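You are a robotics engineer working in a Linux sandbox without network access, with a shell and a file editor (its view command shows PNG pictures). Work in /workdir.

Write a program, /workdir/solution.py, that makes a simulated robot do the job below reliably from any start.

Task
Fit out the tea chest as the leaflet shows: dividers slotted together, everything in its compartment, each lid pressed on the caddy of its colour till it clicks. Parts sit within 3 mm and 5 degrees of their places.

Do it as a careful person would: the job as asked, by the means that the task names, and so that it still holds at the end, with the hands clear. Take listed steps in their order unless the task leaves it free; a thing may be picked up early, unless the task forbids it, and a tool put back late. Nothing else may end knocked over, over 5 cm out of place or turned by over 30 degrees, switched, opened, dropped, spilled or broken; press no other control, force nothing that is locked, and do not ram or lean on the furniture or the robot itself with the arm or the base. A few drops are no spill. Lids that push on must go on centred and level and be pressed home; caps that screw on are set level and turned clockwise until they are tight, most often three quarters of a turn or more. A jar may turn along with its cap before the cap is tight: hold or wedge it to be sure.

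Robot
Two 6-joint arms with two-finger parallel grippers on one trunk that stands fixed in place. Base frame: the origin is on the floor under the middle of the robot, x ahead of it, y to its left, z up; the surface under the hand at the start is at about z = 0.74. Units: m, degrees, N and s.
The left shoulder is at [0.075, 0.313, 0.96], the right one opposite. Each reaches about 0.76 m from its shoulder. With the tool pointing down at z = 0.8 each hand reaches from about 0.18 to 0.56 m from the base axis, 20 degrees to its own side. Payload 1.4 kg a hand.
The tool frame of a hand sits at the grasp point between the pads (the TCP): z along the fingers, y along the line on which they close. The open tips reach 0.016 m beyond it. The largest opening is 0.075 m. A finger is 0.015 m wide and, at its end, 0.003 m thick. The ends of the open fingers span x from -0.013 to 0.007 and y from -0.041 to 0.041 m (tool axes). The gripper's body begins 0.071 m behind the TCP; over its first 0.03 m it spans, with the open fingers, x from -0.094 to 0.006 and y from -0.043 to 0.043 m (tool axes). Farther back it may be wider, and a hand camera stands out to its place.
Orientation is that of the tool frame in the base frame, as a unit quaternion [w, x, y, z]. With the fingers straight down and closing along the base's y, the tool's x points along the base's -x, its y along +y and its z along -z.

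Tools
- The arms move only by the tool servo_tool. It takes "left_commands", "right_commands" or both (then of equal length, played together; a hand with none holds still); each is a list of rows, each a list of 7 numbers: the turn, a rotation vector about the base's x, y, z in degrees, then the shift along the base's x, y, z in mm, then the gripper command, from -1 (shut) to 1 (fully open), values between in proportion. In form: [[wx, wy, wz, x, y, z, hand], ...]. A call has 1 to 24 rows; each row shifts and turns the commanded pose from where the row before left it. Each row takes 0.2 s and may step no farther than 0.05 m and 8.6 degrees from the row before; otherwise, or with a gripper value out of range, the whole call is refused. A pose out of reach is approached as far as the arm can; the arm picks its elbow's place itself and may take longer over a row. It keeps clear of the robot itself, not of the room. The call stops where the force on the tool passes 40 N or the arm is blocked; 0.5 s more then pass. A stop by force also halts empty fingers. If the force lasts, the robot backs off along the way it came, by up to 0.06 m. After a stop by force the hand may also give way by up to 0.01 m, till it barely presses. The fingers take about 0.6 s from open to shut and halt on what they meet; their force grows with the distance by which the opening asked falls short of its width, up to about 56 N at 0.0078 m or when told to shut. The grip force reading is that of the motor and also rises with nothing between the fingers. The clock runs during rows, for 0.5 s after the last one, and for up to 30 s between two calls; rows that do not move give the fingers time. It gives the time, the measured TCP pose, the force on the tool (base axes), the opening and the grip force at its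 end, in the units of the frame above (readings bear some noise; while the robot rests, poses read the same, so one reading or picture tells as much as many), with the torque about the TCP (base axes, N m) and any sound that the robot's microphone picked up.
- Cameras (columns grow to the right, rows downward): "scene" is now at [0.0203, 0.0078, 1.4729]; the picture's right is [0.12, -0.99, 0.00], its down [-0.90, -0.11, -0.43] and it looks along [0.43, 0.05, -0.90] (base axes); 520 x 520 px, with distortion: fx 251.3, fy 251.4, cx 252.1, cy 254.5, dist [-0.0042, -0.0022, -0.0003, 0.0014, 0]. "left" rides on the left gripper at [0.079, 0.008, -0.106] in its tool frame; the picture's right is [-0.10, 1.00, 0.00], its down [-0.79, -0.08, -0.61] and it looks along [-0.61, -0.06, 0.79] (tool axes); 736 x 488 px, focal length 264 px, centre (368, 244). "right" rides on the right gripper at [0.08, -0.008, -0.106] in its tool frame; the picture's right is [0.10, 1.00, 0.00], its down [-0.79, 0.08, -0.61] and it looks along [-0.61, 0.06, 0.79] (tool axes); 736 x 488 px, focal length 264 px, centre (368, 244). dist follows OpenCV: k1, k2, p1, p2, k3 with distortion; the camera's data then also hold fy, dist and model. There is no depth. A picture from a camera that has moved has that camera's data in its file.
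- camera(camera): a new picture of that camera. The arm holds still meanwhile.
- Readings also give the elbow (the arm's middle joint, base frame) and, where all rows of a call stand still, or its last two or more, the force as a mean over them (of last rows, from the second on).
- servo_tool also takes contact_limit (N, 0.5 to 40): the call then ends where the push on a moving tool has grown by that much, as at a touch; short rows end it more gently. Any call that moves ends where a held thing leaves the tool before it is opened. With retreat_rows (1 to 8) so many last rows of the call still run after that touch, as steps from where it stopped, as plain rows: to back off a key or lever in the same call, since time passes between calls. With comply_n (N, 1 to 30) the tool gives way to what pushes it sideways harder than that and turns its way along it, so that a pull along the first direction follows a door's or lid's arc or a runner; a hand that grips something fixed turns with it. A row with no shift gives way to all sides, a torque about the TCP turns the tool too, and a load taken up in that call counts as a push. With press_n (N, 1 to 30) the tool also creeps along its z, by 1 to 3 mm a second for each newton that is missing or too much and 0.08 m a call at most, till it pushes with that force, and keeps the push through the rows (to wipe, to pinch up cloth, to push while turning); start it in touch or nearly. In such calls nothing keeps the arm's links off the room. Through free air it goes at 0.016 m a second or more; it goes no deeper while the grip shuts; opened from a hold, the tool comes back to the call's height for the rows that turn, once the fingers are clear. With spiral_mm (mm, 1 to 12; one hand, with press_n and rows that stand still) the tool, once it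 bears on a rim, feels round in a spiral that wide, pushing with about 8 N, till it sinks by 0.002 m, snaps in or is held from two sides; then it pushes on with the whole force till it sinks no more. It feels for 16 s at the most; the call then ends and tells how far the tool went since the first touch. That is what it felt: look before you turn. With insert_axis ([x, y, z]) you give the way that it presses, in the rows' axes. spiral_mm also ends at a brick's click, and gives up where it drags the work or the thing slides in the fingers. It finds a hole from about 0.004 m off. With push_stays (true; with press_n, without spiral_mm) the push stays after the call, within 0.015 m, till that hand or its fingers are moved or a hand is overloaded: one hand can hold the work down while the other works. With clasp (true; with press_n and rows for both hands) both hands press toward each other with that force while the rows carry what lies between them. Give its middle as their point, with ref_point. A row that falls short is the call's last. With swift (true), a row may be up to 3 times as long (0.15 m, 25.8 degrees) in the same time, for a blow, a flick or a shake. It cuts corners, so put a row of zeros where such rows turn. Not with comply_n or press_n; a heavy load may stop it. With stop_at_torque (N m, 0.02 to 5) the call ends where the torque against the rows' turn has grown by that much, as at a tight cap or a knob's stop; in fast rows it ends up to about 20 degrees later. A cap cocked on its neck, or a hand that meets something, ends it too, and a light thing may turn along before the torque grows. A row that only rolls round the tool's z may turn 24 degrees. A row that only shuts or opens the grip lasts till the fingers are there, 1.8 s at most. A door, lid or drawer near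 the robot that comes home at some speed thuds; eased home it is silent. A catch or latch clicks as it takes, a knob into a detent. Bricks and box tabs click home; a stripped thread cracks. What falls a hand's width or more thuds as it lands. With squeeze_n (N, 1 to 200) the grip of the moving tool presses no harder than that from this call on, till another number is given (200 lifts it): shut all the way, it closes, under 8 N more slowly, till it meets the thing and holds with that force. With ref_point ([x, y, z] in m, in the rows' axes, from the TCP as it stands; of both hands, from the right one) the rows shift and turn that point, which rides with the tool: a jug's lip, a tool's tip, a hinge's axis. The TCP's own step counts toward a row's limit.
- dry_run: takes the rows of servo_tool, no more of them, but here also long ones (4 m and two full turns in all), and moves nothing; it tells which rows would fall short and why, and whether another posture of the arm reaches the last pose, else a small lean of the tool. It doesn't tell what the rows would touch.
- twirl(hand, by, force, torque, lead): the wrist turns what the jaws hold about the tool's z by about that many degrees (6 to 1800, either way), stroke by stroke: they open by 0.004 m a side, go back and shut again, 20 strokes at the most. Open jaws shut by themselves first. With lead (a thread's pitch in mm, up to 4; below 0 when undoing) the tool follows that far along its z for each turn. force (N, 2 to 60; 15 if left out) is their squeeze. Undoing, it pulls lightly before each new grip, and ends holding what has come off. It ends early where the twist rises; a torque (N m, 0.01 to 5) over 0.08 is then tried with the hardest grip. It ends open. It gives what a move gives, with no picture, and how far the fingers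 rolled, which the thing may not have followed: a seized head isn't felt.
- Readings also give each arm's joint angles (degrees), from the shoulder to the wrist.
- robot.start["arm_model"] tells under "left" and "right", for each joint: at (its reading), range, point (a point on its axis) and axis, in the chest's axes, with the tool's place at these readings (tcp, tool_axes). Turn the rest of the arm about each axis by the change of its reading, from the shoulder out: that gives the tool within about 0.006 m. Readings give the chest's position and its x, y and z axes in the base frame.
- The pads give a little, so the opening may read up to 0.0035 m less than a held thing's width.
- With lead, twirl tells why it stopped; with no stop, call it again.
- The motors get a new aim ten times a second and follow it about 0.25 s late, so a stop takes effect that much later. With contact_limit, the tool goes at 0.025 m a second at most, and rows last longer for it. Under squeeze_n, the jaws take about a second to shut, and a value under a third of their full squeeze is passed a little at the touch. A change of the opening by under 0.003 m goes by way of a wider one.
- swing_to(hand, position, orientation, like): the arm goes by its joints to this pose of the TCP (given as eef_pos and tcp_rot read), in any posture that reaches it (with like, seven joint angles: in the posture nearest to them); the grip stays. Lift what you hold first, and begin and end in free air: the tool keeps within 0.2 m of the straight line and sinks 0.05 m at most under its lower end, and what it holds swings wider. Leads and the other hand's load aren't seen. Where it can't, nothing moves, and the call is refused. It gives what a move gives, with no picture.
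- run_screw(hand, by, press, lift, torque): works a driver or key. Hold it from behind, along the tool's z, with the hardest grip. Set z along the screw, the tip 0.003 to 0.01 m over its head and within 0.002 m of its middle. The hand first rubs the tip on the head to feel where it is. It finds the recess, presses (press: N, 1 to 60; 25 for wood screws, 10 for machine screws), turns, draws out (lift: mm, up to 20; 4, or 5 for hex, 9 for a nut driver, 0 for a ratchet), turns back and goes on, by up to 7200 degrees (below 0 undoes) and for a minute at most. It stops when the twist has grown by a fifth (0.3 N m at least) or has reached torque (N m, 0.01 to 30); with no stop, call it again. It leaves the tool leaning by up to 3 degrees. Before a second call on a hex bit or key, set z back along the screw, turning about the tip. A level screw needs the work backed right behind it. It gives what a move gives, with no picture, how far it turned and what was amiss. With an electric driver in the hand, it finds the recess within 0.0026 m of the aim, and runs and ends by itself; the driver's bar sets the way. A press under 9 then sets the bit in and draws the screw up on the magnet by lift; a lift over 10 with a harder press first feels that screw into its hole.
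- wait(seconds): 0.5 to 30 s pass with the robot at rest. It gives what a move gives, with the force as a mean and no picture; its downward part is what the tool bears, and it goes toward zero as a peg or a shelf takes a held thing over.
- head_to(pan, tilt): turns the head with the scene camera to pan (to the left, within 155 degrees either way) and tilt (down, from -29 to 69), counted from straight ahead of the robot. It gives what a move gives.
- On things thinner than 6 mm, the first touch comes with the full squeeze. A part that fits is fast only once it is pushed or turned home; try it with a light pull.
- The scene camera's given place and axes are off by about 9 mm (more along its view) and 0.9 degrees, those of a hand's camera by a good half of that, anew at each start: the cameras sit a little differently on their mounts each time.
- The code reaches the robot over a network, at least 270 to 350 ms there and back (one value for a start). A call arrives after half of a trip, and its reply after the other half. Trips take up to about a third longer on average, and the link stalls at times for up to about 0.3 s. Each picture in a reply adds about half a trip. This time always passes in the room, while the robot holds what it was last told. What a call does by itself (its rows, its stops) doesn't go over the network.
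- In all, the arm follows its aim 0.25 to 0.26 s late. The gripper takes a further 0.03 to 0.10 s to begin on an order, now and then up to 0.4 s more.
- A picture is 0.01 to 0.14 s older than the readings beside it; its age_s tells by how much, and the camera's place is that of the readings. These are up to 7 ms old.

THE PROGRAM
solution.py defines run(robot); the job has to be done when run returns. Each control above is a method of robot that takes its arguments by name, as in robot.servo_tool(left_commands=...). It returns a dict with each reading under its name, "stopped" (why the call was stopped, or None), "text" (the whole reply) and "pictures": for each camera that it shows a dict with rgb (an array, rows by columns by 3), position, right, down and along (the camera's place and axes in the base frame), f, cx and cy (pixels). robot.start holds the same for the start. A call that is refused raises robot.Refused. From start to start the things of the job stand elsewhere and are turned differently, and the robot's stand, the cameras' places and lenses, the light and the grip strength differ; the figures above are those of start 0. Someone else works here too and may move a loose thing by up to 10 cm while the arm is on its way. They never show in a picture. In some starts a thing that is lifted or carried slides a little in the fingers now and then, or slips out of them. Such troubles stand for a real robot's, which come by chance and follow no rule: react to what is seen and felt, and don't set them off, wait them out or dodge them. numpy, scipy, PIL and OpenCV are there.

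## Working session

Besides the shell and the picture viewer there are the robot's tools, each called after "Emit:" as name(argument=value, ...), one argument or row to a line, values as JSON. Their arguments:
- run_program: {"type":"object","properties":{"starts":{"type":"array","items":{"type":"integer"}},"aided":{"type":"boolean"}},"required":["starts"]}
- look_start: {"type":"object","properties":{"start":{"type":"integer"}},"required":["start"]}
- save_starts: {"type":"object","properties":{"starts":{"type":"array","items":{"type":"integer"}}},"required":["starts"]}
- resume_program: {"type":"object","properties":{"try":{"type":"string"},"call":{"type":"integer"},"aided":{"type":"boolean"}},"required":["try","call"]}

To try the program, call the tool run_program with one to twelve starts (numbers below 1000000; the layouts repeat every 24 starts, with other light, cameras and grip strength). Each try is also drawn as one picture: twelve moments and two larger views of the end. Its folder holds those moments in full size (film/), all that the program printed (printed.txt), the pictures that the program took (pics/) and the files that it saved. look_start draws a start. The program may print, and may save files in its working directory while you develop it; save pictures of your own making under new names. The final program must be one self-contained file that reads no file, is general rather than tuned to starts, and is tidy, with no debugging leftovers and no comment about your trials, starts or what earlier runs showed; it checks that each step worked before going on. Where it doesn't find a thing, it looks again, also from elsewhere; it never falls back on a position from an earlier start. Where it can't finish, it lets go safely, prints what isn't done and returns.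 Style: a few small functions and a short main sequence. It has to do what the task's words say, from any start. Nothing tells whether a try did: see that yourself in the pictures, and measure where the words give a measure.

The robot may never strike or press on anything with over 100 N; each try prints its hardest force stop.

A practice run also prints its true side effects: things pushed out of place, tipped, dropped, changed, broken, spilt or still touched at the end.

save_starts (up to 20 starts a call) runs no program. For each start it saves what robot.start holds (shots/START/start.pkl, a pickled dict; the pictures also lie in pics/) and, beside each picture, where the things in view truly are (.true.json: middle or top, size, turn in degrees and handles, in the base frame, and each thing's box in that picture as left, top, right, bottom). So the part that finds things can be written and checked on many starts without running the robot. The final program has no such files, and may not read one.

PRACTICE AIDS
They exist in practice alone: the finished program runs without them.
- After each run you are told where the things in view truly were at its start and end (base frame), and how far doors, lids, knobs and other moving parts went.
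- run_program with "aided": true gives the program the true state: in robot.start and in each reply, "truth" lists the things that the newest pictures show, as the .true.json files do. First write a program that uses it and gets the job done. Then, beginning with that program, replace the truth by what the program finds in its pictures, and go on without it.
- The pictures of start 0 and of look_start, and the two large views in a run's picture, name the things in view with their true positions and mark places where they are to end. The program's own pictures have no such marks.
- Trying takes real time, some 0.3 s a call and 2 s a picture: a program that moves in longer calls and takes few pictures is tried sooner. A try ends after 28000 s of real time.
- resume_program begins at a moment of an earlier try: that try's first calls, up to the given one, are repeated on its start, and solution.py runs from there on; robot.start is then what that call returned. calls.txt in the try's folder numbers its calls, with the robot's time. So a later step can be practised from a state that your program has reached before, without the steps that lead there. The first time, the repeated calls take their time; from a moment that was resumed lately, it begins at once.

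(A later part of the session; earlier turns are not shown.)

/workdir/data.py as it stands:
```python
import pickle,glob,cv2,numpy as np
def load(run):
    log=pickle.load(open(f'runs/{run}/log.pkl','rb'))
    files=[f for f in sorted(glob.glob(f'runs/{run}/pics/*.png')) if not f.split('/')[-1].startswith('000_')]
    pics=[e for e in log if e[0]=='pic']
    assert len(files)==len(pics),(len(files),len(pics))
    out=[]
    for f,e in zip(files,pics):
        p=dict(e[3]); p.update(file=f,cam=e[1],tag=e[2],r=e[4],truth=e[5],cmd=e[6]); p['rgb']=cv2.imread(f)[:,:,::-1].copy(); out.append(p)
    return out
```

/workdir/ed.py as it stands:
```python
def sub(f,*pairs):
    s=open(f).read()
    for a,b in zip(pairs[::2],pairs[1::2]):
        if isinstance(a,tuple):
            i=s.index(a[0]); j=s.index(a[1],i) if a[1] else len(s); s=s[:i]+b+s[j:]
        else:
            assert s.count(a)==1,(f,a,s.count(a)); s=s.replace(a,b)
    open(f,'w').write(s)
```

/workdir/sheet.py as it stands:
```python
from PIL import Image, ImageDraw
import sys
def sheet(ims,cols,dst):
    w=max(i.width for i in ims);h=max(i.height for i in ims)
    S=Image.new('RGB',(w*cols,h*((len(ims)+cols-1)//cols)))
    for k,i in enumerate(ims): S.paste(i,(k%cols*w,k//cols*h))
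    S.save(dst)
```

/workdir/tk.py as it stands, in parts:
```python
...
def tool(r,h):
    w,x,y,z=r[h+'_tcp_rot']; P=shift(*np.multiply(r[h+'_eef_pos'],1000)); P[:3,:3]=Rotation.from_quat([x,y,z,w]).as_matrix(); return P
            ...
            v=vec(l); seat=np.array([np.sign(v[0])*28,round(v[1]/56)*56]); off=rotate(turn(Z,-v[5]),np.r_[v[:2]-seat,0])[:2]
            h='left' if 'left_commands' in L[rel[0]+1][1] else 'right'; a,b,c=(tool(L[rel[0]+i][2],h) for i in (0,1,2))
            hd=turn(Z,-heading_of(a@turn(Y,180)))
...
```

```bash
cd /workdir && python3 - <<'EOF'
from ed import sub
sub('tk.py', "a,b,c=(tool(L[rel[0]+i][2],h) for i in (0,1,2))", "a,b,c=(tool(([e for e in L[:rel[0]+i+1] if e[0]=='servo_tool'])[-1][2],h) for i in (0,1,2))")
EOF
python3 tk.py 014; python3 - <<'EOF'
from dev import *
R=pickle.load(open('/tmp/tk.pkl','rb'))
for r in R:
    if r['kind'] in('jar','closed caddy') and r['run'][-2:] in('31','63'): print(r['run'][-2:],r['call'],r['colour'][:3],r['kind'][:3],'F' if r['fresh'] else 'a','t%d'%r['tilt'],'rel',r['rel'][[0,1,2,4]].round(1),'load',r['load'][[0,2,4]].round(1),'open',r['opened'].round(1),'rise',r['risen'][:2].round(1),'=>',r['off'].round(1))
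EOF
```

```text
caddy True 44 rel [-0.04 -0.02  2.27  0.02 -0.    0.01] [0.48 0.44 1.1  0.14 0.19 0.13] 
    off [ 0.33 -0.25] [1.13 1.16] ok 0.75 opened [ 0.58 -0.14  0.81] [0.73 0.47 1.19] risen [ 1.15 -1.03 43.74] [1.47 1.29 2.92] 53.104545454545445
closed caddy True 42 rel [ 0.32  0.04  3.37 -0.02 -0.06  0.02] [0.78 0.66 1.77 0.16 0.18 0.15] 
    off [-0.29  0.04] [1.89 1.64] ok 0.45 opened [ 0.08 -0.09  0.24] [0.83 0.67 1.32] risen [ 1.06 -0.62 34.03] [1.76 1.6  3.01] 54.854761904761894
closed caddy False 69 rel [ 0.1  -0.05  2.81 -0.   -0.03  0.03] [0.54 0.59 1.27 0.16 0.2  0.14] 
    off [-0.42 -0.22] [2.15 1.37] ok 0.38 opened [ 0.36 -0.22  0.98] [0.76 0.83 1.7 ] risen [ 0.88 -0.13 34.31] [1.75 1.77 4.75] 54.93478260869565
jar True 36 rel [-0.38  0.01  2.19  0.03  0.05 -0.01] [0.84 0.46 1.44 0.15 0.23 0.14] 
    off [-1.15 -0.15] [2.02 1.04] ok 0.53 opened [0.66 0.05 0.47] [1.15 0.6  1.55] risen [ 1.71 -0.15 43.43] [2.5  1.58 2.4 ] 49.02777777777778
jar False 50 rel [-0.17  0.07  2.42  0.01  0.03 -0.  ] [0.69 0.61 1.16 0.15 0.18 0.13] 
    off [-2.49  0.06] [1.82 1.26] ok 0.28 opened [ 0.37 -0.08  0.73] [0.88 0.82 1.47] risen [ 0.79 -0.41 41.6 ] [2.51 1.91 3.66] 49.068000000000005
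carton True 9 rel [ 0.16  0.15  3.34 -0.02 -0.02 -0.05] [0.45 0.66 1.48 0.12 0.11 0.07] 
    off [-0.34  0.13] [0.91 0.9 ] ok 0.89 opened [ 0.93 -0.27  0.99] [0.8  0.91 0.94] risen [ 2.25 -0.84 42.79] [1.2  1.2  2.02] 54.32222222222222
31 530 gre clo F t25 rel [ 0.2 -0.5  3.1 -0.1] load [ 0.5 -0.8  0.2] open [ 0.   0.9 -0.5] rise [ 0.7 -0.7] => [-3.4  3. ]
31 547 gre clo a t25 rel [-0.1  0.4  1.4  0.2] load [-1.9  1.1  1.8] open [-0.2 -0.6 -1.9] rise [-0.1 -0.5] => [0.1 2.4]
31 568 gre clo a t24 rel [ 0.2  0.2  1.5 -0.2] load [0.2 0.6 0.6] open [0.1 0.4 1.6] rise [0.1 2.1] => [-0.5 -0.3]
31 597 yel clo F t9 rel [ 0.5  0.5  4.7 -0.1] load [ 0.1 -0.4 -0.3] open [ 0.6  0.6 -0.7] rise [2.9 3.1] => [2.1 2.4]
31 613 yel clo a t20 rel [ 0.2 -0.1  2.   0. ] load [-1.   2.  -0.6] open [-0.1  0.8  0.2] rise [ 1.5 -1. ] => [-2.8  1.3]
31 635 yel clo a t10 rel [-0.8 -0.   4.   0. ] load [0.4 2.8 0.8] open [-0.6  1.2  3.8] rise [-0.1  3.7] => [0.2 1.3]
31 668 red clo F t10 rel [-0.5  0.3 -0.1  0.1] load [-0.1 -2.1  0. ] open [ 0.1  0.3 -0.1] rise [ 0.4 -0.5] => [-0.3  3.3]
31 693 red clo a t9 rel [ 0.8 -0.4  2.7 -0.3] load [-2.4  0.4 -0.2] open [0.1 0.1 0.3] rise [ 0.  -0.4] => [-1.7 -1.3]
31 739 blu clo F t10 rel [-0.5  1.3  2.2  0. ] load [ 0.1 -0.3  0. ] open [ 0.4 -1.   2.4] rise [ 0.2 -1.3] => [-0.8  1.9]
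31 758 blu clo a t10 rel [-0.  -0.2  2.4  0.2] load [-0.5  0.9  0.7] open [ 0.8 -0.3  1.5] rise [ 1.8 -1.7] => [0.8 0.7]
31 796 pur clo F t15 rel [0.2 0.4 2.3 0. ] load [ 0.1 -0.2  0.3] open [ 0.  -0.3  0.1] rise [ 0.5 -3.3] => [-2.2 -0.4]
31 811 pur clo a t5 rel [-0.3 -0.2  2.8 -0.1] load [0.  1.3 0.6] open [ 0.   0.  -0.2] rise [2.7 1.7] => [ 0.5 -0.1]
31 895 amb jar F t9 rel [0.  0.6 2.2 0.2] load [-0.1  0.1  0. ] open [ 0.3 -0.1  0.1] rise [ 0.4 -0.9] => [-0.9  0.5]
31 934 whi jar F t15 rel [-0.   0.6  1.5 -0.1] load [-0.2  0.3 -1.1] open [ 0.1  0.4 -0.2] rise [ 1.8 -0.6] => [-2.6  0.3]
31 952 whi jar a t14 rel [-0.7  0.1  2.4  0.4] load [-1.9  1.4 -1.1] open [ 2.1 -0.6  2.2] rise [ 2.6 -0. ] => [-2.7 -1. ]
31 970 whi jar a t20 rel [-0.9 -0.8  1.5  0.1] load [ 1.1  0.6 -1.6] open [1.1 0.9 1.3] rise [1.3 2.7] => [-4.6  1.5]
31 986 whi jar a t30 rel [ 0.2  0.4  3.1 -0. ] load [-1.4 -0.  -1.2] open [0.5 0.1 0.8] rise [ 1.9 -1.6] => [-3.7  0.8]
31 1006 whi jar a t10 rel [ 0.9  2.6  1.5 -0. ] load [-0.6  0.3 -0.8] open [-1.4 -2.8  3.3] rise [-1.7 -0.8] => [-0.5  3.1]
31 1028 whi jar a t5 rel [-1.7 -0.2  4.9  0.4] load [ 5.4 -2.8 -7.5] open [ 0.1 -1.2 -3.9] rise [ 0.6 -0.2] => [-4.7 -0.3]
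31 1050 whi jar a t5 rel [-0.3  0.6  2.6  0.1] load [-0.9  0.5 -0.5] open [-0.1  0.5  0.6] rise [-0.1 -1.1] => [-2.9  2.2]
31 1066 whi jar a t15 rel [ 0.5 -0.2  3.4  0. ] load [-0.8  0.9 -0.9] open [-0.3 -0.7  0.1] rise [-0.2 -1.6] => [-2.9  0.1]
31 1130 whi jar F t5 rel [ 0.3 -0.7  4.9  0. ] load [ 0.1 -0.2 -0.3] open [-0.4 -1.1  0. ] rise [-1.8 -3.1] => [-3.2  0.4]
31 1150 whi jar a t10 rel [ 0.3  0.5  2.  -0.1] load [-0.4  1.8 -0.4] open [-0.1 -0.   0.7] rise [-1.7 -3. ] => [1.  2.3]
31 1168 whi jar a t24 rel [ 0.1 -0.5  3.8  0.2] load [-2.5  0.7  0.5] open [2.1 1.3 4.4] rise [1.7 2.6] => [-2.7  0.3]
31 1190 whi jar a t29 rel [-1.6 -0.   1.1  0. ] load [-2.5  0.3  1.1] open [-0.  -0.1  0.1] rise [2.2 0. ] => [-3.3  0.2]
31 1209 whi jar a t15 rel [-1.3  1.  -0.5  0.1] load [-2.1  1.7 -0.8] open [0.4 0.1 1.5] rise [ 0.6 -0.2] => [-5.1  0.7]
31 1227 whi jar a t30 rel [-0.8  0.7  0.8  0.2] load [-3.9  2.4 -1.6] open [ 0.6 -1.5  1. ] rise [ 1.8 -2.6] => [-3.9  2.4]
31 1248 whi jar a t25 rel [-0.2 -1.5  1.4 -0.3] load [-0.4  1.   1. ] open [ 0.7 -0.5  0. ] rise [-0.4  3.3] => [ 0.2 -2. ]
31 1280 amb jar F t15 rel [-1.1  0.3  0.1  0.3] load [ 0.2 -0.4 -0.2] open [0.1 0.1 0.3] rise [0.1 1.5] => [-1.5  1.5]
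31 1301 amb jar a t13 rel [-2.1 -0.5  0.1  0.2] load [-0.8 -0.1  0.4] open [ 3.2 -0.5  5.6] rise [2.2 1.6] => [-2.1 -0.6]
31 1320 amb jar a t14 rel [-0.2  1.   2.6 -0.1] load [0.3 0.5 0.5] open [ 0.2  0.  -0.5] rise [1.4 0.2] => [1.2 0.4]
31 1351 blu clo a t5 rel [ 1.3 -1.2  5.8 -0.4] load [-1.9  1.   0.9] open [-0.2 -0.   0.2] rise [ 0.8 -0.8] => [ 2.7 -1.3]
31 1371 blu clo a t10 rel [ 0.5  0.2  2.4 -0.1] load [-0.3  1.9  0.8] open [0.4 0.5 0.9] rise [-0.2  1.3] => [1.1 1. ]
31 1387 whi jar a t19 rel [ 0.2 -0.1  2.1 -0. ] load [-1.3  1.8 -1.6] open [-0.6  0.4  0.2] rise [-0.1  2.5] => [-4.1 -0.1]
31 1405 whi jar a t20 rel [-1.   0.5  2.   0.2] load [-2.5  1.  -1.1] open [ 1.2 -1.9  2.4] rise [ 2.2 -2.5] => [-4.6  1.5]
31 1425 whi jar a t15 rel [-0.  -0.3  2.4  0.1] load [-1.9  1.5 -1. ] open [ 0.7 -0.6  1.7] rise [ 2.2 -3.9] => [-3.8  1.5]
31 1446 whi jar a t5 rel [-0.1  0.6  1.6  0. ] load [-0.9  0.4 -0.4] open [ 0.4  0.9 -1. ] rise [ 0.6 -0.8] => [-1.6  2.6]
31 1473 whi jar a t30 rel [ 0.1 -0.1  3.6  0. ] load [-1.8  1.6 -1.3] open [ 0.9 -0.9  0.8] rise [ 1.8 -1.9] => [-3.4  0.3]
31 1490 whi jar a t9 rel [0.  0.4 1.4 0.1] load [-0.5  1.4 -0.5] open [-0.5  0.2  0.9] rise [-1.6 -1.1] => [-1.3  0.2]
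63 468 gre clo F t25 rel [-0.   0.1  4.4  0.1] load [ 0.5 -0.6  0. ] open [-0.5  0.5 -0.9] rise [1.4 0.4] => [-2.6  3.6]
63 490 gre clo a t24 rel [ 0.7  0.2  4.1 -0.2] load [-0.  -0.9  0.6] open [ 1.4  0.3 -0.7] rise [3.2 2.2] => [ 1.6 -1.5]
63 521 yel clo F t19 rel [0.9 0.8 4.  0. ] load [-0.4  0.6 -5.5] open [-1.   1.   1.4] rise [-0.   3.6] => [-2.7  2.8]
63 539 yel clo a t25 rel [-0.1 -0.6  4.3 -0.2] load [-0.   0.9 -1.4] open [ 0.8 -2.5  5.3] rise [ 0.2 -2.8] => [-1.4 -1.7]
63 564 red clo F t15 rel [-0.2 -0.2  4.4  0. ] load [ 0.1 -0.2  0.2] open [-0.7 -1.1 -1.4] rise [0.7 1.1] => [-2.  -2.7]
63 585 red clo a t15 rel [-0.  -0.2  3.  -0.2] load [-1.1  0.6 -0.6] open [0.1 0.  0.3] rise [ 0.  -0.9] => [-2.2 -2.6]
63 599 red clo a t10 rel [ 0.2 -0.1  2.7 -0.1] load [-1.4  3.2 -0.3] open [-0.1  0.3  1.1] rise [0.6 2.6] => [-2.1  0.3]
63 628 blu clo F t10 rel [-0.1  0.2  4.4 -0. ] load [ 0.3 -0.6  0.5] open [ 0.2 -0.2  0.2] rise [ 2.  -0.2] => [-0.6  0.3]
63 655 pur clo F t9 rel [-0.3  0.5  3.2  0.1] load [ 0.2 -0.9  1.6] open [-0.2 -0.3  0. ] rise [ 1.6 -1.1] => [ 0.6 -1.1]
63 748 amb jar F t5 rel [-0.3  0.   1.6 -0. ] load [ 0.2 -0.4 -0. ] open [-0.6  1.  -1.5] rise [1.6 0.5] => [-0.2  1. ]
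63 785 whi jar F t15 rel [ 0.4  0.1  2.3 -0.3] load [ 0.7 -0.9 -1.8] open [ 0.6 -0.2  1.1] rise [ 1.9 -0.1] => [0.2 1.4]
63 845 whi jar F t4 rel [-0.4  0.2  1.9 -0.1] load [-0.3  0.1 -0.8] open [-0.2  0.2  0.3] rise [ 0.3 -0.6] => [-4.9 -1.6]
63 864 whi jar a t5 rel [ 0.1 -0.5  3.6  0.1] load [-2.2  2.1 -3.9] open [-1.1 -0.6  1. ] rise [-1.7 -1. ] => [-4.6 -0.6]
63 887 whi jar a t29 rel [-0.2  0.4  1.7 -0.1] load [ 0.5  0.6 -1.5] open [0.5 0.5 1.3] rise [1.9 1.6] => [-2.3  1.5]
63 909 whi jar a t30 rel [-2.2  0.7  2.4  0.4] load [-0.5  0.8 -1.5] open [0.1 0.1 0.1] rise [ 3.  -2.5] => [-4.9 -1.3]
63 922 whi jar a t30 rel [ 0.3 -0.6  2.4 -0. ] load [-0.3 -0.2 -0.9] open [ 0.8  0.2 -0.3] rise [ 0.3 -2.7] => [-0.4 -1.1]
63 963 amb jar F t14 rel [ 1.  -1.4  4.6 -0.1] load [ 0.3 -0.7 -0.4] open [0.2 0.3 0.2] rise [ 1.8 -0.1] => [ 1.3 -1.5]
63 981 amb jar a t14 rel [-0.2  0.3  1.8  0.2] load [ 0.2 -0.2  0.4] open [0.8 0.1 1.2] rise [0.9 1.5] => [-1.8 -0.3]
63 1010 gre clo a t24 rel [ 0.2  0.3  3.7 -0.3] load [-0.1 -2.2  1.1] open [1.6 0.4 0.7] rise [3.8 1.5] => [ 3.5 -0.3]
63 1032 gre clo a t25 rel [ 0.2  0.5  4.8 -0.1] load [ 0.3  0.1 -0.6] open [ 0.2 -0.4  0.2] rise [-0.3 -1.2] => [-0.6  0.7]
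63 1050 yel clo a t20 rel [-0.6  0.4  2.7  0.2] load [0.3 0.9 0.1] open [-0.3 -0.6  0.4] rise [ 1.7 -1.9] => [-0.5  0.1]
```

```bash
cd /workdir && wc -l src/*.py && cat src/a_geometry.py src/b_shapes.py
```

```text
  168 src/a_geometry.py
  180 src/b_shapes.py
  306 src/c_vision.py
  253 src/d_arm.py
  152 src/e_survey.py
  160 src/f_detect.py
  119 src/g_plan.py
  239 src/h_bench.py
  207 src/i_skills.py
  103 src/z_main.py
 1887 total
"""Fits out the tea chest: dividers, caddies, lids, then the jars and the carton.

Lengths are in mm, angles in degrees, and a pose is a 4 x 4 matrix in the base frame.
The arms' readings are only roughly true, so each arm is first calibrated against the
chest, and every grasp and placement is then aimed from pictures of the hand cameras.
"""
import contextlib
import copy
import itertools

import cv2
import numpy as np
from scipy.optimize import least_squares
from scipy.spatial.transform import Rotation

cv2.setNumThreads(1)
X, Y, Z = 0, 1, 2
RANDOM = np.random.default_rng(1)


class Setback(Exception):
    """A step did not work out and has to be planned anew."""


# ---------------------------------------------------------------- geometry

def shift(x=0., y=0., z=0.):
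    poses = np.tile(np.eye(4), np.broadcast(x, y, z).shape + (1, 1))
    poses[..., X, 3], poses[..., Y, 3], poses[..., Z, 3] = x, y, z
    return poses


def turn(axis, angle):
    angle = np.radians(angle)
    a, b = (axis + 1) % 3, (axis + 2) % 3
    poses = np.tile(np.eye(4), angle.shape + (1, 1))
    poses[..., a, a] = poses[..., b, b] = np.cos(angle)
    poses[..., b, a], poses[..., a, b] = np.sin(angle), -np.sin(angle)
    return poses


def twist(vector):
    """The pose(s) of a shift and a rotation vector, given as six numbers."""
    vector = np.array(vector, float)
    poses = shift(*vector[..., :3].T)
    poses[..., :3, :3] = Rotation.from_rotvec(vector[..., 3:], degrees=True).as_matrix()
    return poses


def untwist(pose):
    rotation = Rotation.from_matrix(pose[..., :3, :3]).as_rotvec(degrees=True)
    return np.concatenate([pose[..., :3, 3], rotation], -1)


def inv(pose):
    return np.linalg.inv(pose)


def norm(vectors):
    return np.sqrt(np.einsum("...i,...i", vectors, vectors))


def unit(vectors):
    return vectors / np.maximum(norm(vectors), 1e-9)[..., None]


def place_of(pose):
    return pose[..., :3, 3]


def rotate(pose, vectors):
    return vectors @ np.swapaxes(pose[..., :3, :3], -1, -2)


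def apply(pose, points):
    """Points in the frame of one pose, or of each of many, as seen from outside."""
    return rotate(pose, points) + (pose[..., None, :3, 3] if pose.ndim > 2 else pose[:3, 3])


def step_between(a, b):
    """The shift and the rotation vector, in base axes, that lead from pose a to pose b."""
    return np.concatenate([place_of(b) - place_of(a), untwist(b @ inv(a))[..., 3:]], -1)


def stepped(pose, step):
    return shift(*(place_of(pose) + step[:3])) @ twist([0, 0, 0, *step[3:]]) \
        @ shift(*-place_of(pose)) @ pose


def heading_of(pose):
    return np.degrees(np.arctan2(pose[..., Y, X], pose[..., X, X]))


def lean_of(pose):
    return np.degrees(np.arccos(np.clip(pose[..., Z, Z], -1, 1)))


def grid(*axes):
    """All combinations of the values, as one flat array for each axis."""
    return [values.ravel() for values in np.meshgrid(*axes, indexing="ij")]


def pointing(heading, tilt):
    """The tool's attitude with the fingers tilted from straight down toward a heading."""
    return turn(Z, heading) @ turn(Y, 180. - np.asarray(tilt))


# ---------------------------------------------------------------- kinematics

LOWEST = np.array([-148., -88, 2, -88, 2, -118])
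HIGHEST = np.array([173., 118, 175, 88, 178, 118])
UPPER_ARM, FOREARM, WRIST = 264., np.hypot(60, 245), 74.
ELBOW_BEND = np.degrees(np.arctan2(60, 245))
HAND = (44., 0., 166.3)


def shoulder(side):
    return np.array([60., 300. * side, 960.])


def elbow(side, joints):
    q = np.moveaxis(joints, -1, 0)
    return (shift(*shoulder(side)) @ turn(Z, -side * q[0]) @ shift(x=20)
            @ turn(Y, q[1]) @ shift(z=UPPER_ARM) @ turn(Y, q[2]))


def forward(side, joints):
    q = np.moveaxis(joints, -1, 0)
    return (elbow(side, joints) @ shift(-60, 0, 245) @ turn(Y, q[3]) @ shift(z=WRIST)
            @ turn(X, -side * q[4]) @ turn(Y, q[5]) @ turn(X, 90. * side) @ shift(*HAND))


def skeleton(side, joints):
    """Points inside the forearm and the hand."""
    forearm = np.array([(0., 0, 0)] + [(-60, 0, z) for z in (60, 120, 180, 245)])
    hand = np.array([(-44., 0, -210), (-44, 0, -166), (-44, 0, -125), (60, 0, -112),
                     (-60, 0, -80), (-20, 0, -70), (-5, 0, -15)])
    return np.concatenate([apply(elbow(side, joints), forearm), apply(forward(side, joints), hand)], -2)


def arm_gap(side, joints, other_joints):
    """How near an arm comes to the other one, in each of its postures."""
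    return norm(skeleton(side, joints)[..., None, :] - skeleton(-side, other_joints)).min((-1, -2))


def inverse(side, tool):
    """Joint angles for the tool pose(s), and by how many mm the arm could stretch farther."""
    wrist = place_of(tool @ inv(shift(*HAND))) - shoulder(side)
    bearing = np.degrees(np.arctan2(wrist[..., Y], wrist[..., X]))
    m = turn(Z, -bearing) @ tool @ turn(X, -90. * side)
    pitch = np.arctan2(-side * m[..., 0, 1], -side * m[..., 2, 1]) % (2 * np.pi)
    swing = np.arccos(np.clip(m[..., 1, 1], -1, 1))
    roll = np.arctan2(-side * m[..., 1, 0], side * m[..., 1, 2])
    out = norm(wrist[..., :2]) - 20 - WRIST * np.sin(pitch)
    up = wrist[..., Z] - WRIST * np.cos(pitch)
    span = np.hypot(out, up)
    cosine = (span ** 2 - UPPER_ARM ** 2 - FOREARM ** 2) / (2 * UPPER_ARM * FOREARM)
    bend = np.arccos(np.clip(cosine, -1, 1))
    lift = np.arctan2(out, up) - np.arctan2(FOREARM * np.sin(bend),
                                            UPPER_ARM + FOREARM * np.cos(bend))
    bend += np.radians(ELBOW_BEND)
    rest = np.degrees([lift, bend, pitch - lift - bend, swing, roll])
    return np.stack([-side * bearing, *rest], -1), UPPER_ARM + FOREARM - span


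def jacobian(side, joints):
    """The tool's shift and turn for one degree of each joint, as columns."""
    return step_between(forward(side, joints), forward(side, joints + .01 * np.eye(6))).T / .01


# ---------------------------------------------------------------- shapes

# Colours as hue, its spread, and the ranges of saturation and of brightness (table = 1).
COLOURS = {
    "brown": (25, 9, (.17, .8), (.04, .85)), "wood": (44, 6, (.35, 1.15), (.15, 1.6)),
    "green": (136, 22, (.3, 9), (.08, 9)), "yellow": (55, 7, (.85, 9), (.15, 9)),
    "red": (4, 9, (.55, 9), (.15, 9)), "blue": (211, 16, (.35, 9), (.08, 9)),
    "purple": (280, 18, (.25, 9), (.08, 9)), "pink": (-24, 13, (.2, .75), (.2, 9)),
    "amber": (41, 7, (.95, 9), (.15, 9)), "dark": (0, 999, (-1, .6), (-1, .33)),
    "white": (0, 999, (-1, .2), (.4, 9)), "honey": (39, 6, (.5, 9), (.15, 9)),
    "grey": (0, 999, (-1, .45), (-1, .52)),
}
EDGE_STEP = 3.
CIRCLE = turn(Z, np.arange(0, 360, 8))[:, :3, X]


def samples(points, along, outward, colour):
    """Edge samples as rows: point, direction, the side facing out, and the colour inside."""
    rows = np.empty((len(points), 10))
    rows[:, :3], rows[:, 3:6], rows[:, 6:9] = points, along, outward
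    rows[:, 9] = list(COLOURS).index(colour) if colour else -1
    return [rows]


def line(start, end, outward, colour=None, step=EDGE_STEP):
    span = np.subtract(end, start)
    count = int(np.clip(norm(span) / step, 2, 50))
    return samples(start + np.outer((np.arange(count) + .5) / count, span), unit(span), outward, colour)


def box_edges(eye, low, high, colour):
    """The edges of a box that show from the eye; those of its outline bear its colour."""
    corners, edges = np.array([low, high], float), []
    for along, i, j in itertools.product(range(3), (0, 1), (0, 1)):
        a, b = (along + 1) % 3, (along + 2) % 3
        ends, outward = corners.copy(), np.zeros(3)
        ends[:, a], ends[:, b] = corners[i, a], corners[j, b]
        outward[a], outward[b] = 2 * i - 1, 2 * j - 1
        ray = eye - ends.mean(0)
        widths = (ray * outward)[[a, b]] * (corners[1] - corners[0])[[b, a]] / (ray @ ray)
        if widths.min() > .012:
            edges += line(*ends, outward, step=2 * EDGE_STEP)
        elif widths.max() > 0 > widths.min():
            edges += line(*ends, outward, colour)
    return edges


def rim_edges(eye, radius, height, up, colour, cap=None, flat=True):
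    """The circle that ends a cylinder at its top (up = 1) or foot; if flat, an end face shows."""
    points, along = CIRCLE * radius + [0, 0, height], np.cross([0, 0, 1], CIRCLE)
    near = np.sum((eye - points) * CIRCLE, 1) > 0
    if not flat or (eye[Z] - height) * up <= 0:
        return samples(points[near], along[near], (0, 0, up), colour)
    return (samples(points[near], along[near], CIRCLE[near], None if cap == colour else cap)
            + samples(points[~near], along[~near], CIRCLE[~near], cap))


def wall_edges(eye, radius, low, high, colour):
    """The two straight outlines of a cylinder."""
    if norm(eye[:2]) < 1.2 * radius:
        return []
    edges, spread = [], np.arccos(radius / norm(eye[:2]))
    for angle in np.arctan2(eye[Y], eye[X]) + np.array([spread, -spread]):
        radial = np.array([np.cos(angle), np.sin(angle), 0])
        edges += line(radial * radius + [0, 0, low], radial * radius + [0, 0, high], radial, colour)
    return edges


def chest_edges(eye, colour):
    edges = box_edges(eye, (-64.85, -149, 0), (64.85, 149, 45.2), colour)
    if -65 - eye[X] > .25 * norm(eye) ** 2 / 200:
        corners = np.array([(-65.6, y, z) for y, z in ((-40, 11.6), (40, 11.6), (40, 34.7), (-40, 34.7))])
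        for start, end in zip(corners, np.roll(corners, 1, 0)):
            edges += line(start, end, (start + end) / 2 - corners.mean(0), "wood")
    return edges


def long_edges(eye, colour):
    return box_edges(eye, (-141.5, -2, 0), (141.5, 2, 38), colour)


def short_edges(eye, colour):
    return box_edges(eye, (-57.5, -2, 0), (57.5, 2, 38), colour)


def carton_edges(eye, colour):
    return box_edges(eye, (-23.3, -23.3, 0), (23.3, 23.3, 57.8), colour)


def lid_edges(eye, colour):
    return (wall_edges(eye, 23.75, 0, 15, colour) + rim_edges(eye, 23.7, -.6, -1, colour, colour)
            + rim_edges(eye, 23.15, 15.3, 1, colour, colour))


def tin_edges(eye, colour):
    """A caddy's body, with the label round its waist."""
    return (rim_edges(eye, 22.9, 1.2, -1, colour) + wall_edges(eye, 23, 1, 10, colour)
            + rim_edges(eye, 23, 11.65, 1, colour, flat=False) + wall_edges(eye, 23, 12, 33, None)
            + rim_edges(eye, 23, 33.45, -1, colour, flat=False) + wall_edges(eye, 23, 34, 48, colour))


def caddy_edges(eye, colour):
    return (tin_edges(eye, colour) + rim_edges(eye, 23, 48.8, 1, colour, flat=False)
            + wall_edges(eye, 21.5, 50, 58, None) + rim_edges(eye, 19.65, 59.5, 1, None, "dark"))


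def closed_caddy_edges(eye, colour):
    return (tin_edges(eye, colour) + wall_edges(eye, 23.75, 50, 65, colour)
            + rim_edges(eye, 23.15, 65.3, 1, colour, colour))


def jar_edges(eye, colour):
    body, cap, top, label, radius, crown = colour, colour, colour, [], 20.35, (19.85, 57.1)
    if colour == "amber":
        body, cap, top, radius, crown = "honey", "dark", "grey", 20, (19.35, 57.4)
        label = rim_edges(eye, 21.2, 11.9, 1, body, flat=False) + rim_edges(eye, 21.2, 30.2, -1, body, flat=False)
    return (rim_edges(eye, 21, 1.2, -1, body, body) + wall_edges(eye, 21.2, 1, 11, body) + label
            + wall_edges(eye, 21.2, 12, 30, None) + wall_edges(eye, 21.2, 31, 41, body)
            + rim_edges(eye, radius, 45.3, -1, cap, flat=False) + wall_edges(eye, radius, 46, 56, cap)
            + rim_edges(eye, *crown, 1, top, top))


# Each kind's edges, its size, and whether it is round. Its origin is the middle of its foot.
KINDS = {
    "chest": (chest_edges, (130, 298, 45), False),
    "long divider": (long_edges, (283, 4, 38), False),
    "short divider": (short_edges, (115, 4, 38), False),
    "carton": (carton_edges, (47, 47, 58), False),
    "caddy": (caddy_edges, (46, 46, 60), True),
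    "lid": (lid_edges, (48, 48, 16), True),
    "closed caddy": (closed_caddy_edges, (48, 48, 66), True),
    "jar": (jar_edges, (42, 42, 58), True),
}

# A finger's cross-sections: place along the tool's z, back edge along x, thickness.
FINGER = np.array([(16, -3, 2.9), (0, -17, 5.7), (-10.6, -28, 7.6), (-36, -53, 18.3),
                   (-46.5, -71, 22.6), (-58, -94, 23.5), (-70, -94, 24)])
FINGER_FRONT = 6.9
FULL_OPENING = 75.


def finger_sections(opening):
    """The corners of both fingers' cross-sections, as [finger, section, corner, xyz]."""
    return np.array([[[(x, side * (opening / 2 + y), z)
                       for x in (FINGER_FRONT, back) for y in (0, thickness)]
                      for z, back, thickness in FINGER] for side in (-1, 1)])


def finger_edges(opening):
    """The fingers' outlines as their own camera sees them."""
    edges = []
    for side, finger in zip((-1, 1), finger_sections(opening)):
        edges += line(finger[0, 1], finger[2, 1], (0, side, 0), "dark", 2)
        edges += line(finger[2, 1], finger[4, 1], (0, side, 0), "dark")
        edges += line((-14.5, side * opening / 2, 3), (-46, side * (opening / 2 + 2.2), -28),
                      (0, -side, 0), "dark")
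    return edges


def hand_points(opening):
    """Points on the fingers, the gripper's body, the wrist and the camera, in the tool frame."""
    sections = finger_sections(opening)
    tips = [sections[:, 0] + share * (sections[:, 1] - sections[:, 0]) for share in (.3, .6)]
    sections = np.concatenate([np.stack(tips, 1), sections, (sections[:, 2:3] + sections[:, 3:4]) / 2], 1)
    middles = (sections[:, :, :2] + sections[:, :, 2:]) / 2
    body = grid((-94, -44, 7), (-44, 0, 44), (-71, -100))
    wrist = grid((-76, -12), (-32, 32), (-150, -200))
    camera = grid((66, 94), (-22, 22), (-98, -128))
    return np.vstack([sections.reshape(-1, 3), middles.reshape(-1, 3), *map(np.transpose, (body, wrist, camera))])


def hand_solids(tool, opening):
    """Boxes that hold a hand, to tell what it hides and where another hand cannot go."""
    boxes = [((-44, 0, -86), (51, 45, 17)), ((-44, 0, -170), (34, 34, 70)), ((45, 0, -116), (50, 22, 18))]
    for (tip, _, _), (root, back, thickness) in zip(FINGER[:-1], FINGER[1:]):
        boxes += [(((FINGER_FRONT + back) / 2, side * (opening + thickness) / 2, (tip + root) / 2),
                   ((FINGER_FRONT - back) / 2, thickness / 2, (tip - root) / 2)) for side in (-1, 1)]
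    return [(tool @ shift(*at), np.array(half), False) for at, half in boxes]
```

```bash
cd /workdir && cat src/c_vision.py
```

```text
# ---------------------------------------------------------------- vision

class Thing:
    def __init__(self, kind, colour, pose=None):
        self.kind, self.colour, self.pose = kind, colour, pose
        self.stowed, self.last_seen, self.searches, self.taken_at = False, None, 0, None
        self.size, self.round = np.array(KINDS[kind][1], float), KINDS[kind][2]

    def __str__(self):
        return f"{self.colour} {self.kind}"

    def lose(self, reason):
        """Notes that the thing has to be looked for. Returns the setback that this is."""
        if self.pose is not None:
            self.last_seen, self.searches = place_of(self.middle()), 0
        self.pose, self.stowed = None, False
        return Setback(f"the {self} {reason}")

    def edges(self, eye):
        return KINDS[self.kind][0](eye, self.colour)

    def middle(self, pose=None):
        return (self.pose if pose is None else pose) @ shift(z=self.size[Z] / 2)

    def corners(self, pose=None):
        """The corners of the box around it, and the middles of the box's long edges."""
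        return apply(self.pose if pose is None else pose, np.transpose(grid((-.5, 0, .5), (-.5, .5), (0, 1))) * self.size)

    def bottom(self, pose):
        """The height of its lowest point."""
        half, up = self.size / 2, abs(pose[Z, :3])
        depth = half[Z] * up[Z] + half[X] * norm(up[:2]) if self.round else half @ up
        return self.middle(pose)[Z, 3] - depth

    def solids(self, pose=None):
        """The boxes or cylinders it is made of: middle pose, half size, whether round."""
        middle = self.middle(pose)
        if self.kind != "chest":
            return [(middle, self.size / 2, self.round)]
        walls = [((x, 0, 0), (5.5, 149, 22.5)) for x in (-59.5, 59.5)]
        walls += [((0, y, 0), (65, 5.5, 22.5)) for y in (-143.5, 143.5)]
        return [(middle @ shift(*at), np.array(half), False) for at, half in walls]


def hidden(eye, points, solids):
    """Which points one of the solids hides from the eye; one that holds the eye does not."""
    if not solids:
        return np.zeros(len(points), bool)
    middles, halves, is_round = map(np.array, zip(*solids))
    local = apply(inv(middles), eye[None])[:, 0]
    inward = inv(middles @ turn(Z, is_round * np.degrees(np.arctan2(local[:, Y], local[:, X]))))
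    origin = np.moveaxis(apply(inward, points), -1, 0)
    ray = np.moveaxis(apply(inward, eye[None]), -1, 0) - origin + 1e-6
    centre, half = -origin / ray, halves.T[..., None] / abs(ray)
    first, last = (centre - half).max(0), (centre + half).min(0)
    return ((np.maximum(first, 1.5 / norm(points - eye)) < last) & (last < 1)).any(0)


def ramp(values, low, high):
    return np.clip((values - low) / (high - low), 0, 1)


class View:
    """A picture with its camera's pose; colours are counted relative to the table's white."""

    def __init__(self, picture, pose, white):
        self.pose, self.focal = pose, picture["f"]
        self.centre = np.array([picture["cx"], picture["cy"]]) - .5
        self.rgb, self.white = picture["rgb"], white
        self.covered = np.zeros(self.rgb.shape[:2], np.uint8)
        self.maps, self.sketches = None, {}

    def patch(self, pixels=((0, 0), (9999, 9999)), margin=0):
        """The part of the picture around the pixels. Only a patch keeps maps, which are large."""
        if self.maps is not None:
            return self
        size = np.array(self.covered.shape[::-1])
        left, top = corner = np.clip(np.min(pixels, 0) - margin, 0, size - 8).astype(int)
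        right, bottom = np.clip(np.max(pixels, 0) + margin, corner + 8, size).astype(int)
        patch = copy.copy(self)
        patch.rgb, patch.covered = self.rgb[top:bottom, left:right], self.covered[top:bottom, left:right]
        patch.centre, patch.maps = self.centre - corner, {}
        return patch

    def glimpse(self, name, points):
        """The named map at the points, read from a small blurred copy."""
        if not self.sketches:
            patch = self.patch()
            self.sketches = {key: patch.map(key, 3)[::4, ::4].copy() for key in (*COLOURS, "curls")}
        return self.sample(self.sketches[name], self.project(points) / 4)

    def project(self, points, poses=np.eye(4)):
        """The pixels of the points, which are given in the frame of a pose or of each of many."""
        seen = (inv(self.pose) @ poses).astype(np.float32)
        x, y, z = np.moveaxis(seen[..., :3, :3] @ np.float32(points).T + seen[..., :3, 3:], -2, 0)
        scale = self.focal / np.maximum(z, 1)
        return np.stack([np.clip(along * scale + np.float32(centre), -2000, 3000)
                         for along, centre in zip((x, y), self.centre)], -1)

    def cast(self, pixels, height):
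        """Where the rays through the pixels meet a level plane."""
        flat = (np.asarray(pixels) - self.centre) / self.focal
        rays = rotate(self.pose, np.concatenate([flat, np.ones_like(flat[..., :1])], -1))
        run = (height - self.pose[Z, 3]) / np.minimum(rays[..., 2:], -1e-3)
        return place_of(self.pose) + rays * run

    @staticmethod
    def sample(image, pixels, outside=0.):
        where = pixels.reshape(-1, pixels.shape[-2], 2).astype(np.float32)
        values = cv2.remap(image, where, None, cv2.INTER_LINEAR, borderValue=(outside,) * 4)
        return values.reshape(pixels.shape[:-1] + image.shape[2:])

    def shows(self, pixels):
        return self.sample(self.covered, pixels, 255) == 0

    def cover(self, tool, opening, margin=5):
        """Marks the pixels that the camera's own hand takes up."""
        sections = finger_sections(opening)
        parts = [finger[k:k + 2].reshape(-1, 3) for finger in sections for k in range(len(FINGER) - 1)]
        parts.append(np.transpose(grid((-94, 6), (-44, 44), (-63, -125))))
        mask = np.zeros(self.covered.shape, np.uint8)
        for corners in parts:
            pixels = np.round(self.project(corners, tool)).astype(np.int32)
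            cv2.fillConvexPoly(mask, cv2.convexHull(pixels), 255)
        self.covered = cv2.dilate(mask, np.ones((margin, margin), np.uint8))

    def uncovered(self):
        view = copy.copy(self)
        view.covered = np.zeros_like(self.covered)
        return view

    def map(self, name, blur=0):
        """How much each pixel has the named colour, or else the picture's edges or curls."""
        if (name, blur) not in self.maps:
            if blur:
                result = cv2.GaussianBlur(self.map(name), (0, 0), blur)
            else:
                result = self.colour_map(*COLOURS[name]) if name in COLOURS else getattr(self, name)()
                result[self.covered > 0] *= name == "smooth"
            self.maps[name, blur] = result
        return self.maps[name, blur]

    def smooth(self):
        return cv2.GaussianBlur(self.rgb / np.float32(self.white), (0, 0), .7)

    def edges(self):
        """The direction of each pixel's edge, as the cosine and sine of twice its angle."""
        smooth = np.log(cv2.GaussianBlur(self.map("smooth"), (0, 0), .6) + .06)
        gx, gy = (cv2.Sobel(smooth, -1, *order, scale=1 / 8) for order in ((1, 0), (0, 1)))
        xx, yy, xy = (cv2.transform(a * b, np.ones((1, 3))) for a, b in ((gx, gx), (gy, gy), (gx, gy)))
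        return np.dstack([xx - yy, 2 * xy]) / (xx + yy + 6e-4)[..., None]

    def curls(self):
        """Where white things have edges that run in many directions."""
        busy = cv2.GaussianBlur(norm(self.map("edges")), (0, 0), 6) - norm(self.map("edges", 6))
        return 3 * busy * self.map("white", 6) ** 2

    def colour_map(self, hue, spread, saturation, brightness):
        if "hue" not in self.maps:
            red, green, blue = cv2.split(np.log(self.map("smooth") + .04))
            strength, angle = cv2.cartToPolar(red - (green + blue) / 2, (green - blue) * .866)
            self.maps["hue"] = np.degrees(angle), strength, np.exp(cv2.max(red, cv2.max(green, blue))) - .04
        angle, strength, value = self.maps["hue"]
        off = np.abs(angle - hue % 360)
        result = ramp(np.minimum(off, 360 - off), 2 * spread, spread)
        for measure, (low, high) in ((strength, saturation), (value, brightness)):
            result *= ramp(measure, low - .2 * abs(low), low + .2 * abs(low)) * ramp(measure, 1.2 * high, .8 * high)
        return result


class Outline:
    """The edge samples of a shape at a pose, without those that solids hide from the camera."""

    def __init__(self, view, edges_of, pose, solids=()):
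        eye = apply(inv(pose), place_of(view.pose))
        points, along, outward, colours = np.split(np.vstack(edges_of(eye)), [3, 6, 9], 1)
        across = unit(np.cross(along, points - eye))
        across *= np.where(np.sum(across * outward, 1) < 0, -1, 1)[:, None]
        keep = ~hidden(place_of(view.pose), apply(pose, points), solids)
        keep &= norm(np.cross(along, unit(points - eye))) > .25
        self.total, self.points, self.colours = len(points), points[keep], colours[keep, 0]
        self.across = (across * norm(points - eye)[:, None] / view.focal)[keep]

    def thin(self, count):
        step = len(self.points) // count + 1
        self.points, self.colours, self.across = self.points[::step], self.colours[::step], self.across[::step]
        self.total /= step

    def groups(self):
        return [(name, self.colours == k) for k, name in enumerate(COLOURS) if k in self.colours]

    def rough_score(self, view, poses, blur):
        """How well the blurred picture bears out each of many poses."""
        inner, outer = (view.project(self.points + side * blur * self.across, poses)
                        for side in (-1, 1))
        nx, ny = np.moveaxis(outer - inner, -1, 0)
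        edge = view.sample(view.map("edges", blur * .6), (inner + outer) / 2)
        score = ((edge[..., 0] * (nx * nx - ny * ny) + edge[..., 1] * 2 * nx * ny) / (nx * nx + ny * ny + 1e-6)).sum(-1)
        for colour, group in self.groups():
            image = view.map(colour, blur * .6)
            contrast = view.sample(image, inner[:, group]) - view.sample(image, outer[:, group])
            score += contrast.sum(-1) * (.3 if colour in ("white", "grey", "dark") else 1.5)
        return score / self.total

    def match(self, view, pose, reach):
        """Looks across each sample for an edge. Gives its normal, offset, weight and colour."""
        pixels = view.project(self.points, pose)
        normals = unit(view.project(self.points + self.across, pose) - pixels)
        offsets = np.arange(-reach - 1, reach + 1.1, .5)
        track = pixels[:, None] + normals[:, None] * offsets[:, None]
        aside = normals[:, None, ::-1] * [-1.2, 1.2]
        strips = np.array([view.sample(view.map("smooth"), track + k * aside) for k in (-1, 0, 1)])
        profile = strips.mean(0)
        slope = norm(profile[:, 2:] - profile[:, :-2])
        slant = norm(strips[2] - strips[0])[:, 2:-2] / 2.4
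        left, here, right = slope[:, :-2], slope[:, 1:-1], slope[:, 2:]
        strength = here / (profile[:, 2:-2].mean(-1) + .15)
        merit = (here >= left) * (here > right) * (here > 2 * slant) * ramp(strength, .012, .03)
        merit *= strength / (strength + .1) * np.exp(-.5 * (offsets[2:-2] / reach) ** 2)
        tint = np.full(len(pixels), np.nan)
        for colour, group in self.groups():
            inner, outer = (view.sample(view.map(colour), track[group, 2:-2] + k * normals[group, None])
                            for k in (-2, 2))
            merit[group] *= .6 / reach + np.clip(inner - outer, 0, 1)
            tint[group] = inner[:, inner.shape[1] // 2]
        at = np.arange(len(pixels)), merit.argmax(1)
        bulge = np.maximum(2 * here[at] - left[at] - right[at], 1e-6)
        offset = offsets[2:-2][at[1]] + .25 * (right[at] - left[at]) / bulge
        clear = view.shows(track)
        middle = len(offsets) // 2
        shown = clear[:, middle - 4:middle + 5].all(1)
        weight = shown * clear[at[0], at[1] + 2] * (merit[at] > 0) * np.maximum(ramp(strength[at], 0, .08), .3)
        if reach > 4:
            weight *= np.where(np.isnan(tint), .1, ramp(merit[at], 0, .3))
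        return pixels, normals, np.where(weight > 0, offset, 0), weight, shown, tint


class Fit:
    """Fits a shape's edges to a picture.

    The shape may shift and turn about the pivot by about the given spread: six numbers, or
    the spread that an earlier fit has left.
    The result has the pose, the share of the samples that show, the share of these that
    lie on an edge (support) and have their colour (tint), and the remaining spread.
    """

    def __init__(self, view, edges_of, start, pivot, spread, solids=()):
        self.edges_of, self.solids = edges_of, solids
        self.pivot, self.lever = pivot, inv(pivot) @ start
        self.prior = np.diag(spread) if np.ndim(spread) == 1 else spread
        self.pose, self.offset, self.spread = start, np.zeros(6), self.prior
        self.shown = self.support = self.tint = self.quality = 0.
        outline = Outline(view, edges_of, start, solids)
        if len(outline.points) < 8:
            return
        pixels = view.project(outline.points, start)
        swing = view.project(outline.points, self.pose_at(self.prior)) - pixels
        swing = np.median(norm(swing), 1).max()
        self.view = view.patch(pixels, 25 + 2.5 * swing)
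        self.search(outline, swing)
        for reach in (20, 14, 8, 4, 3, 2, 2):
            if reach <= max(4, min(1.5 * swing, np.linalg.eigvalsh(np.cov(pixels.T))[0] ** .5 / 2)):
                self.refine(reach)

    def pose_at(self, offsets):
        return self.pivot @ twist(offsets) @ self.lever

    def found(self):
        """Whether the shape shows where it was expected to be."""
        return self.shown > .1 and self.support > np.interp(self.tint, (.05, .2, .6), (.7, .48, .4))

    def search(self, outline, swing):
        outline.thin(70)
        random, best = np.random.default_rng(0), np.zeros((1, 6))
        for count, width in ((800, 1.2), (350, .3), (200, .12)):
            offsets = best[np.arange(count) % len(best)] + random.normal(size=(count, 6)) @ self.prior * width
            offsets = np.vstack([best, offsets])
            blur = 6 if swing * width > 18 else 3 if swing * width > 5 else 1.5
            score = outline.rough_score(self.view, self.pose_at(offsets), blur)
            best = offsets[np.argsort(.004 * norm(offsets @ inv(self.prior)) ** 2 - score)[:10]]
        self.offset, self.pose = best[0], self.pose_at(best[0])

    def refine(self, reach):
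        outline = Outline(self.view, self.edges_of, self.pose, self.solids)
        if len(outline.points) < 8:
            return
        pixels, normals, found, weight, shown, tint = outline.match(self.view, self.pose, reach)
        stiffness = inv(self.prior.T @ self.prior)
        for _ in range(4):
            poses = self.pose_at(self.offset + .1 * np.eye(7, 6))
            moved = np.sum((self.view.project(outline.points, poses) - pixels) * normals, -1)
            miss, slopes = found - moved[6], (moved[:6] - moved[6]) / .1
            trust = weight / (1 + (miss / (reach * .2)) ** 2) / (reach * .3) ** 2
            information = (slopes * trust) @ slopes.T + stiffness
            pull = slopes @ (trust * miss) - stiffness @ self.offset
            self.offset = self.offset + np.linalg.solve(information, pull)
        self.pose = self.pose_at(self.offset)
        self.spread = np.linalg.cholesky(inv(information) + np.diag([.1] * 3 + [.01] * 3)).T
        self.shown = shown.sum() / outline.total
        self.support = np.sum((weight > 0) & (abs(miss) < .8)) / max(shown.sum(), 12)
        tint = tint[shown & ~np.isnan(tint)]
        self.tint = tint.sum() / max(len(tint), 4)
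        self.quality = self.support * (.3 + .7 * ramp(self.tint, .1, .6))
        self.debug = (pixels - self.view.centre, normals, found, weight, shown, miss)
```

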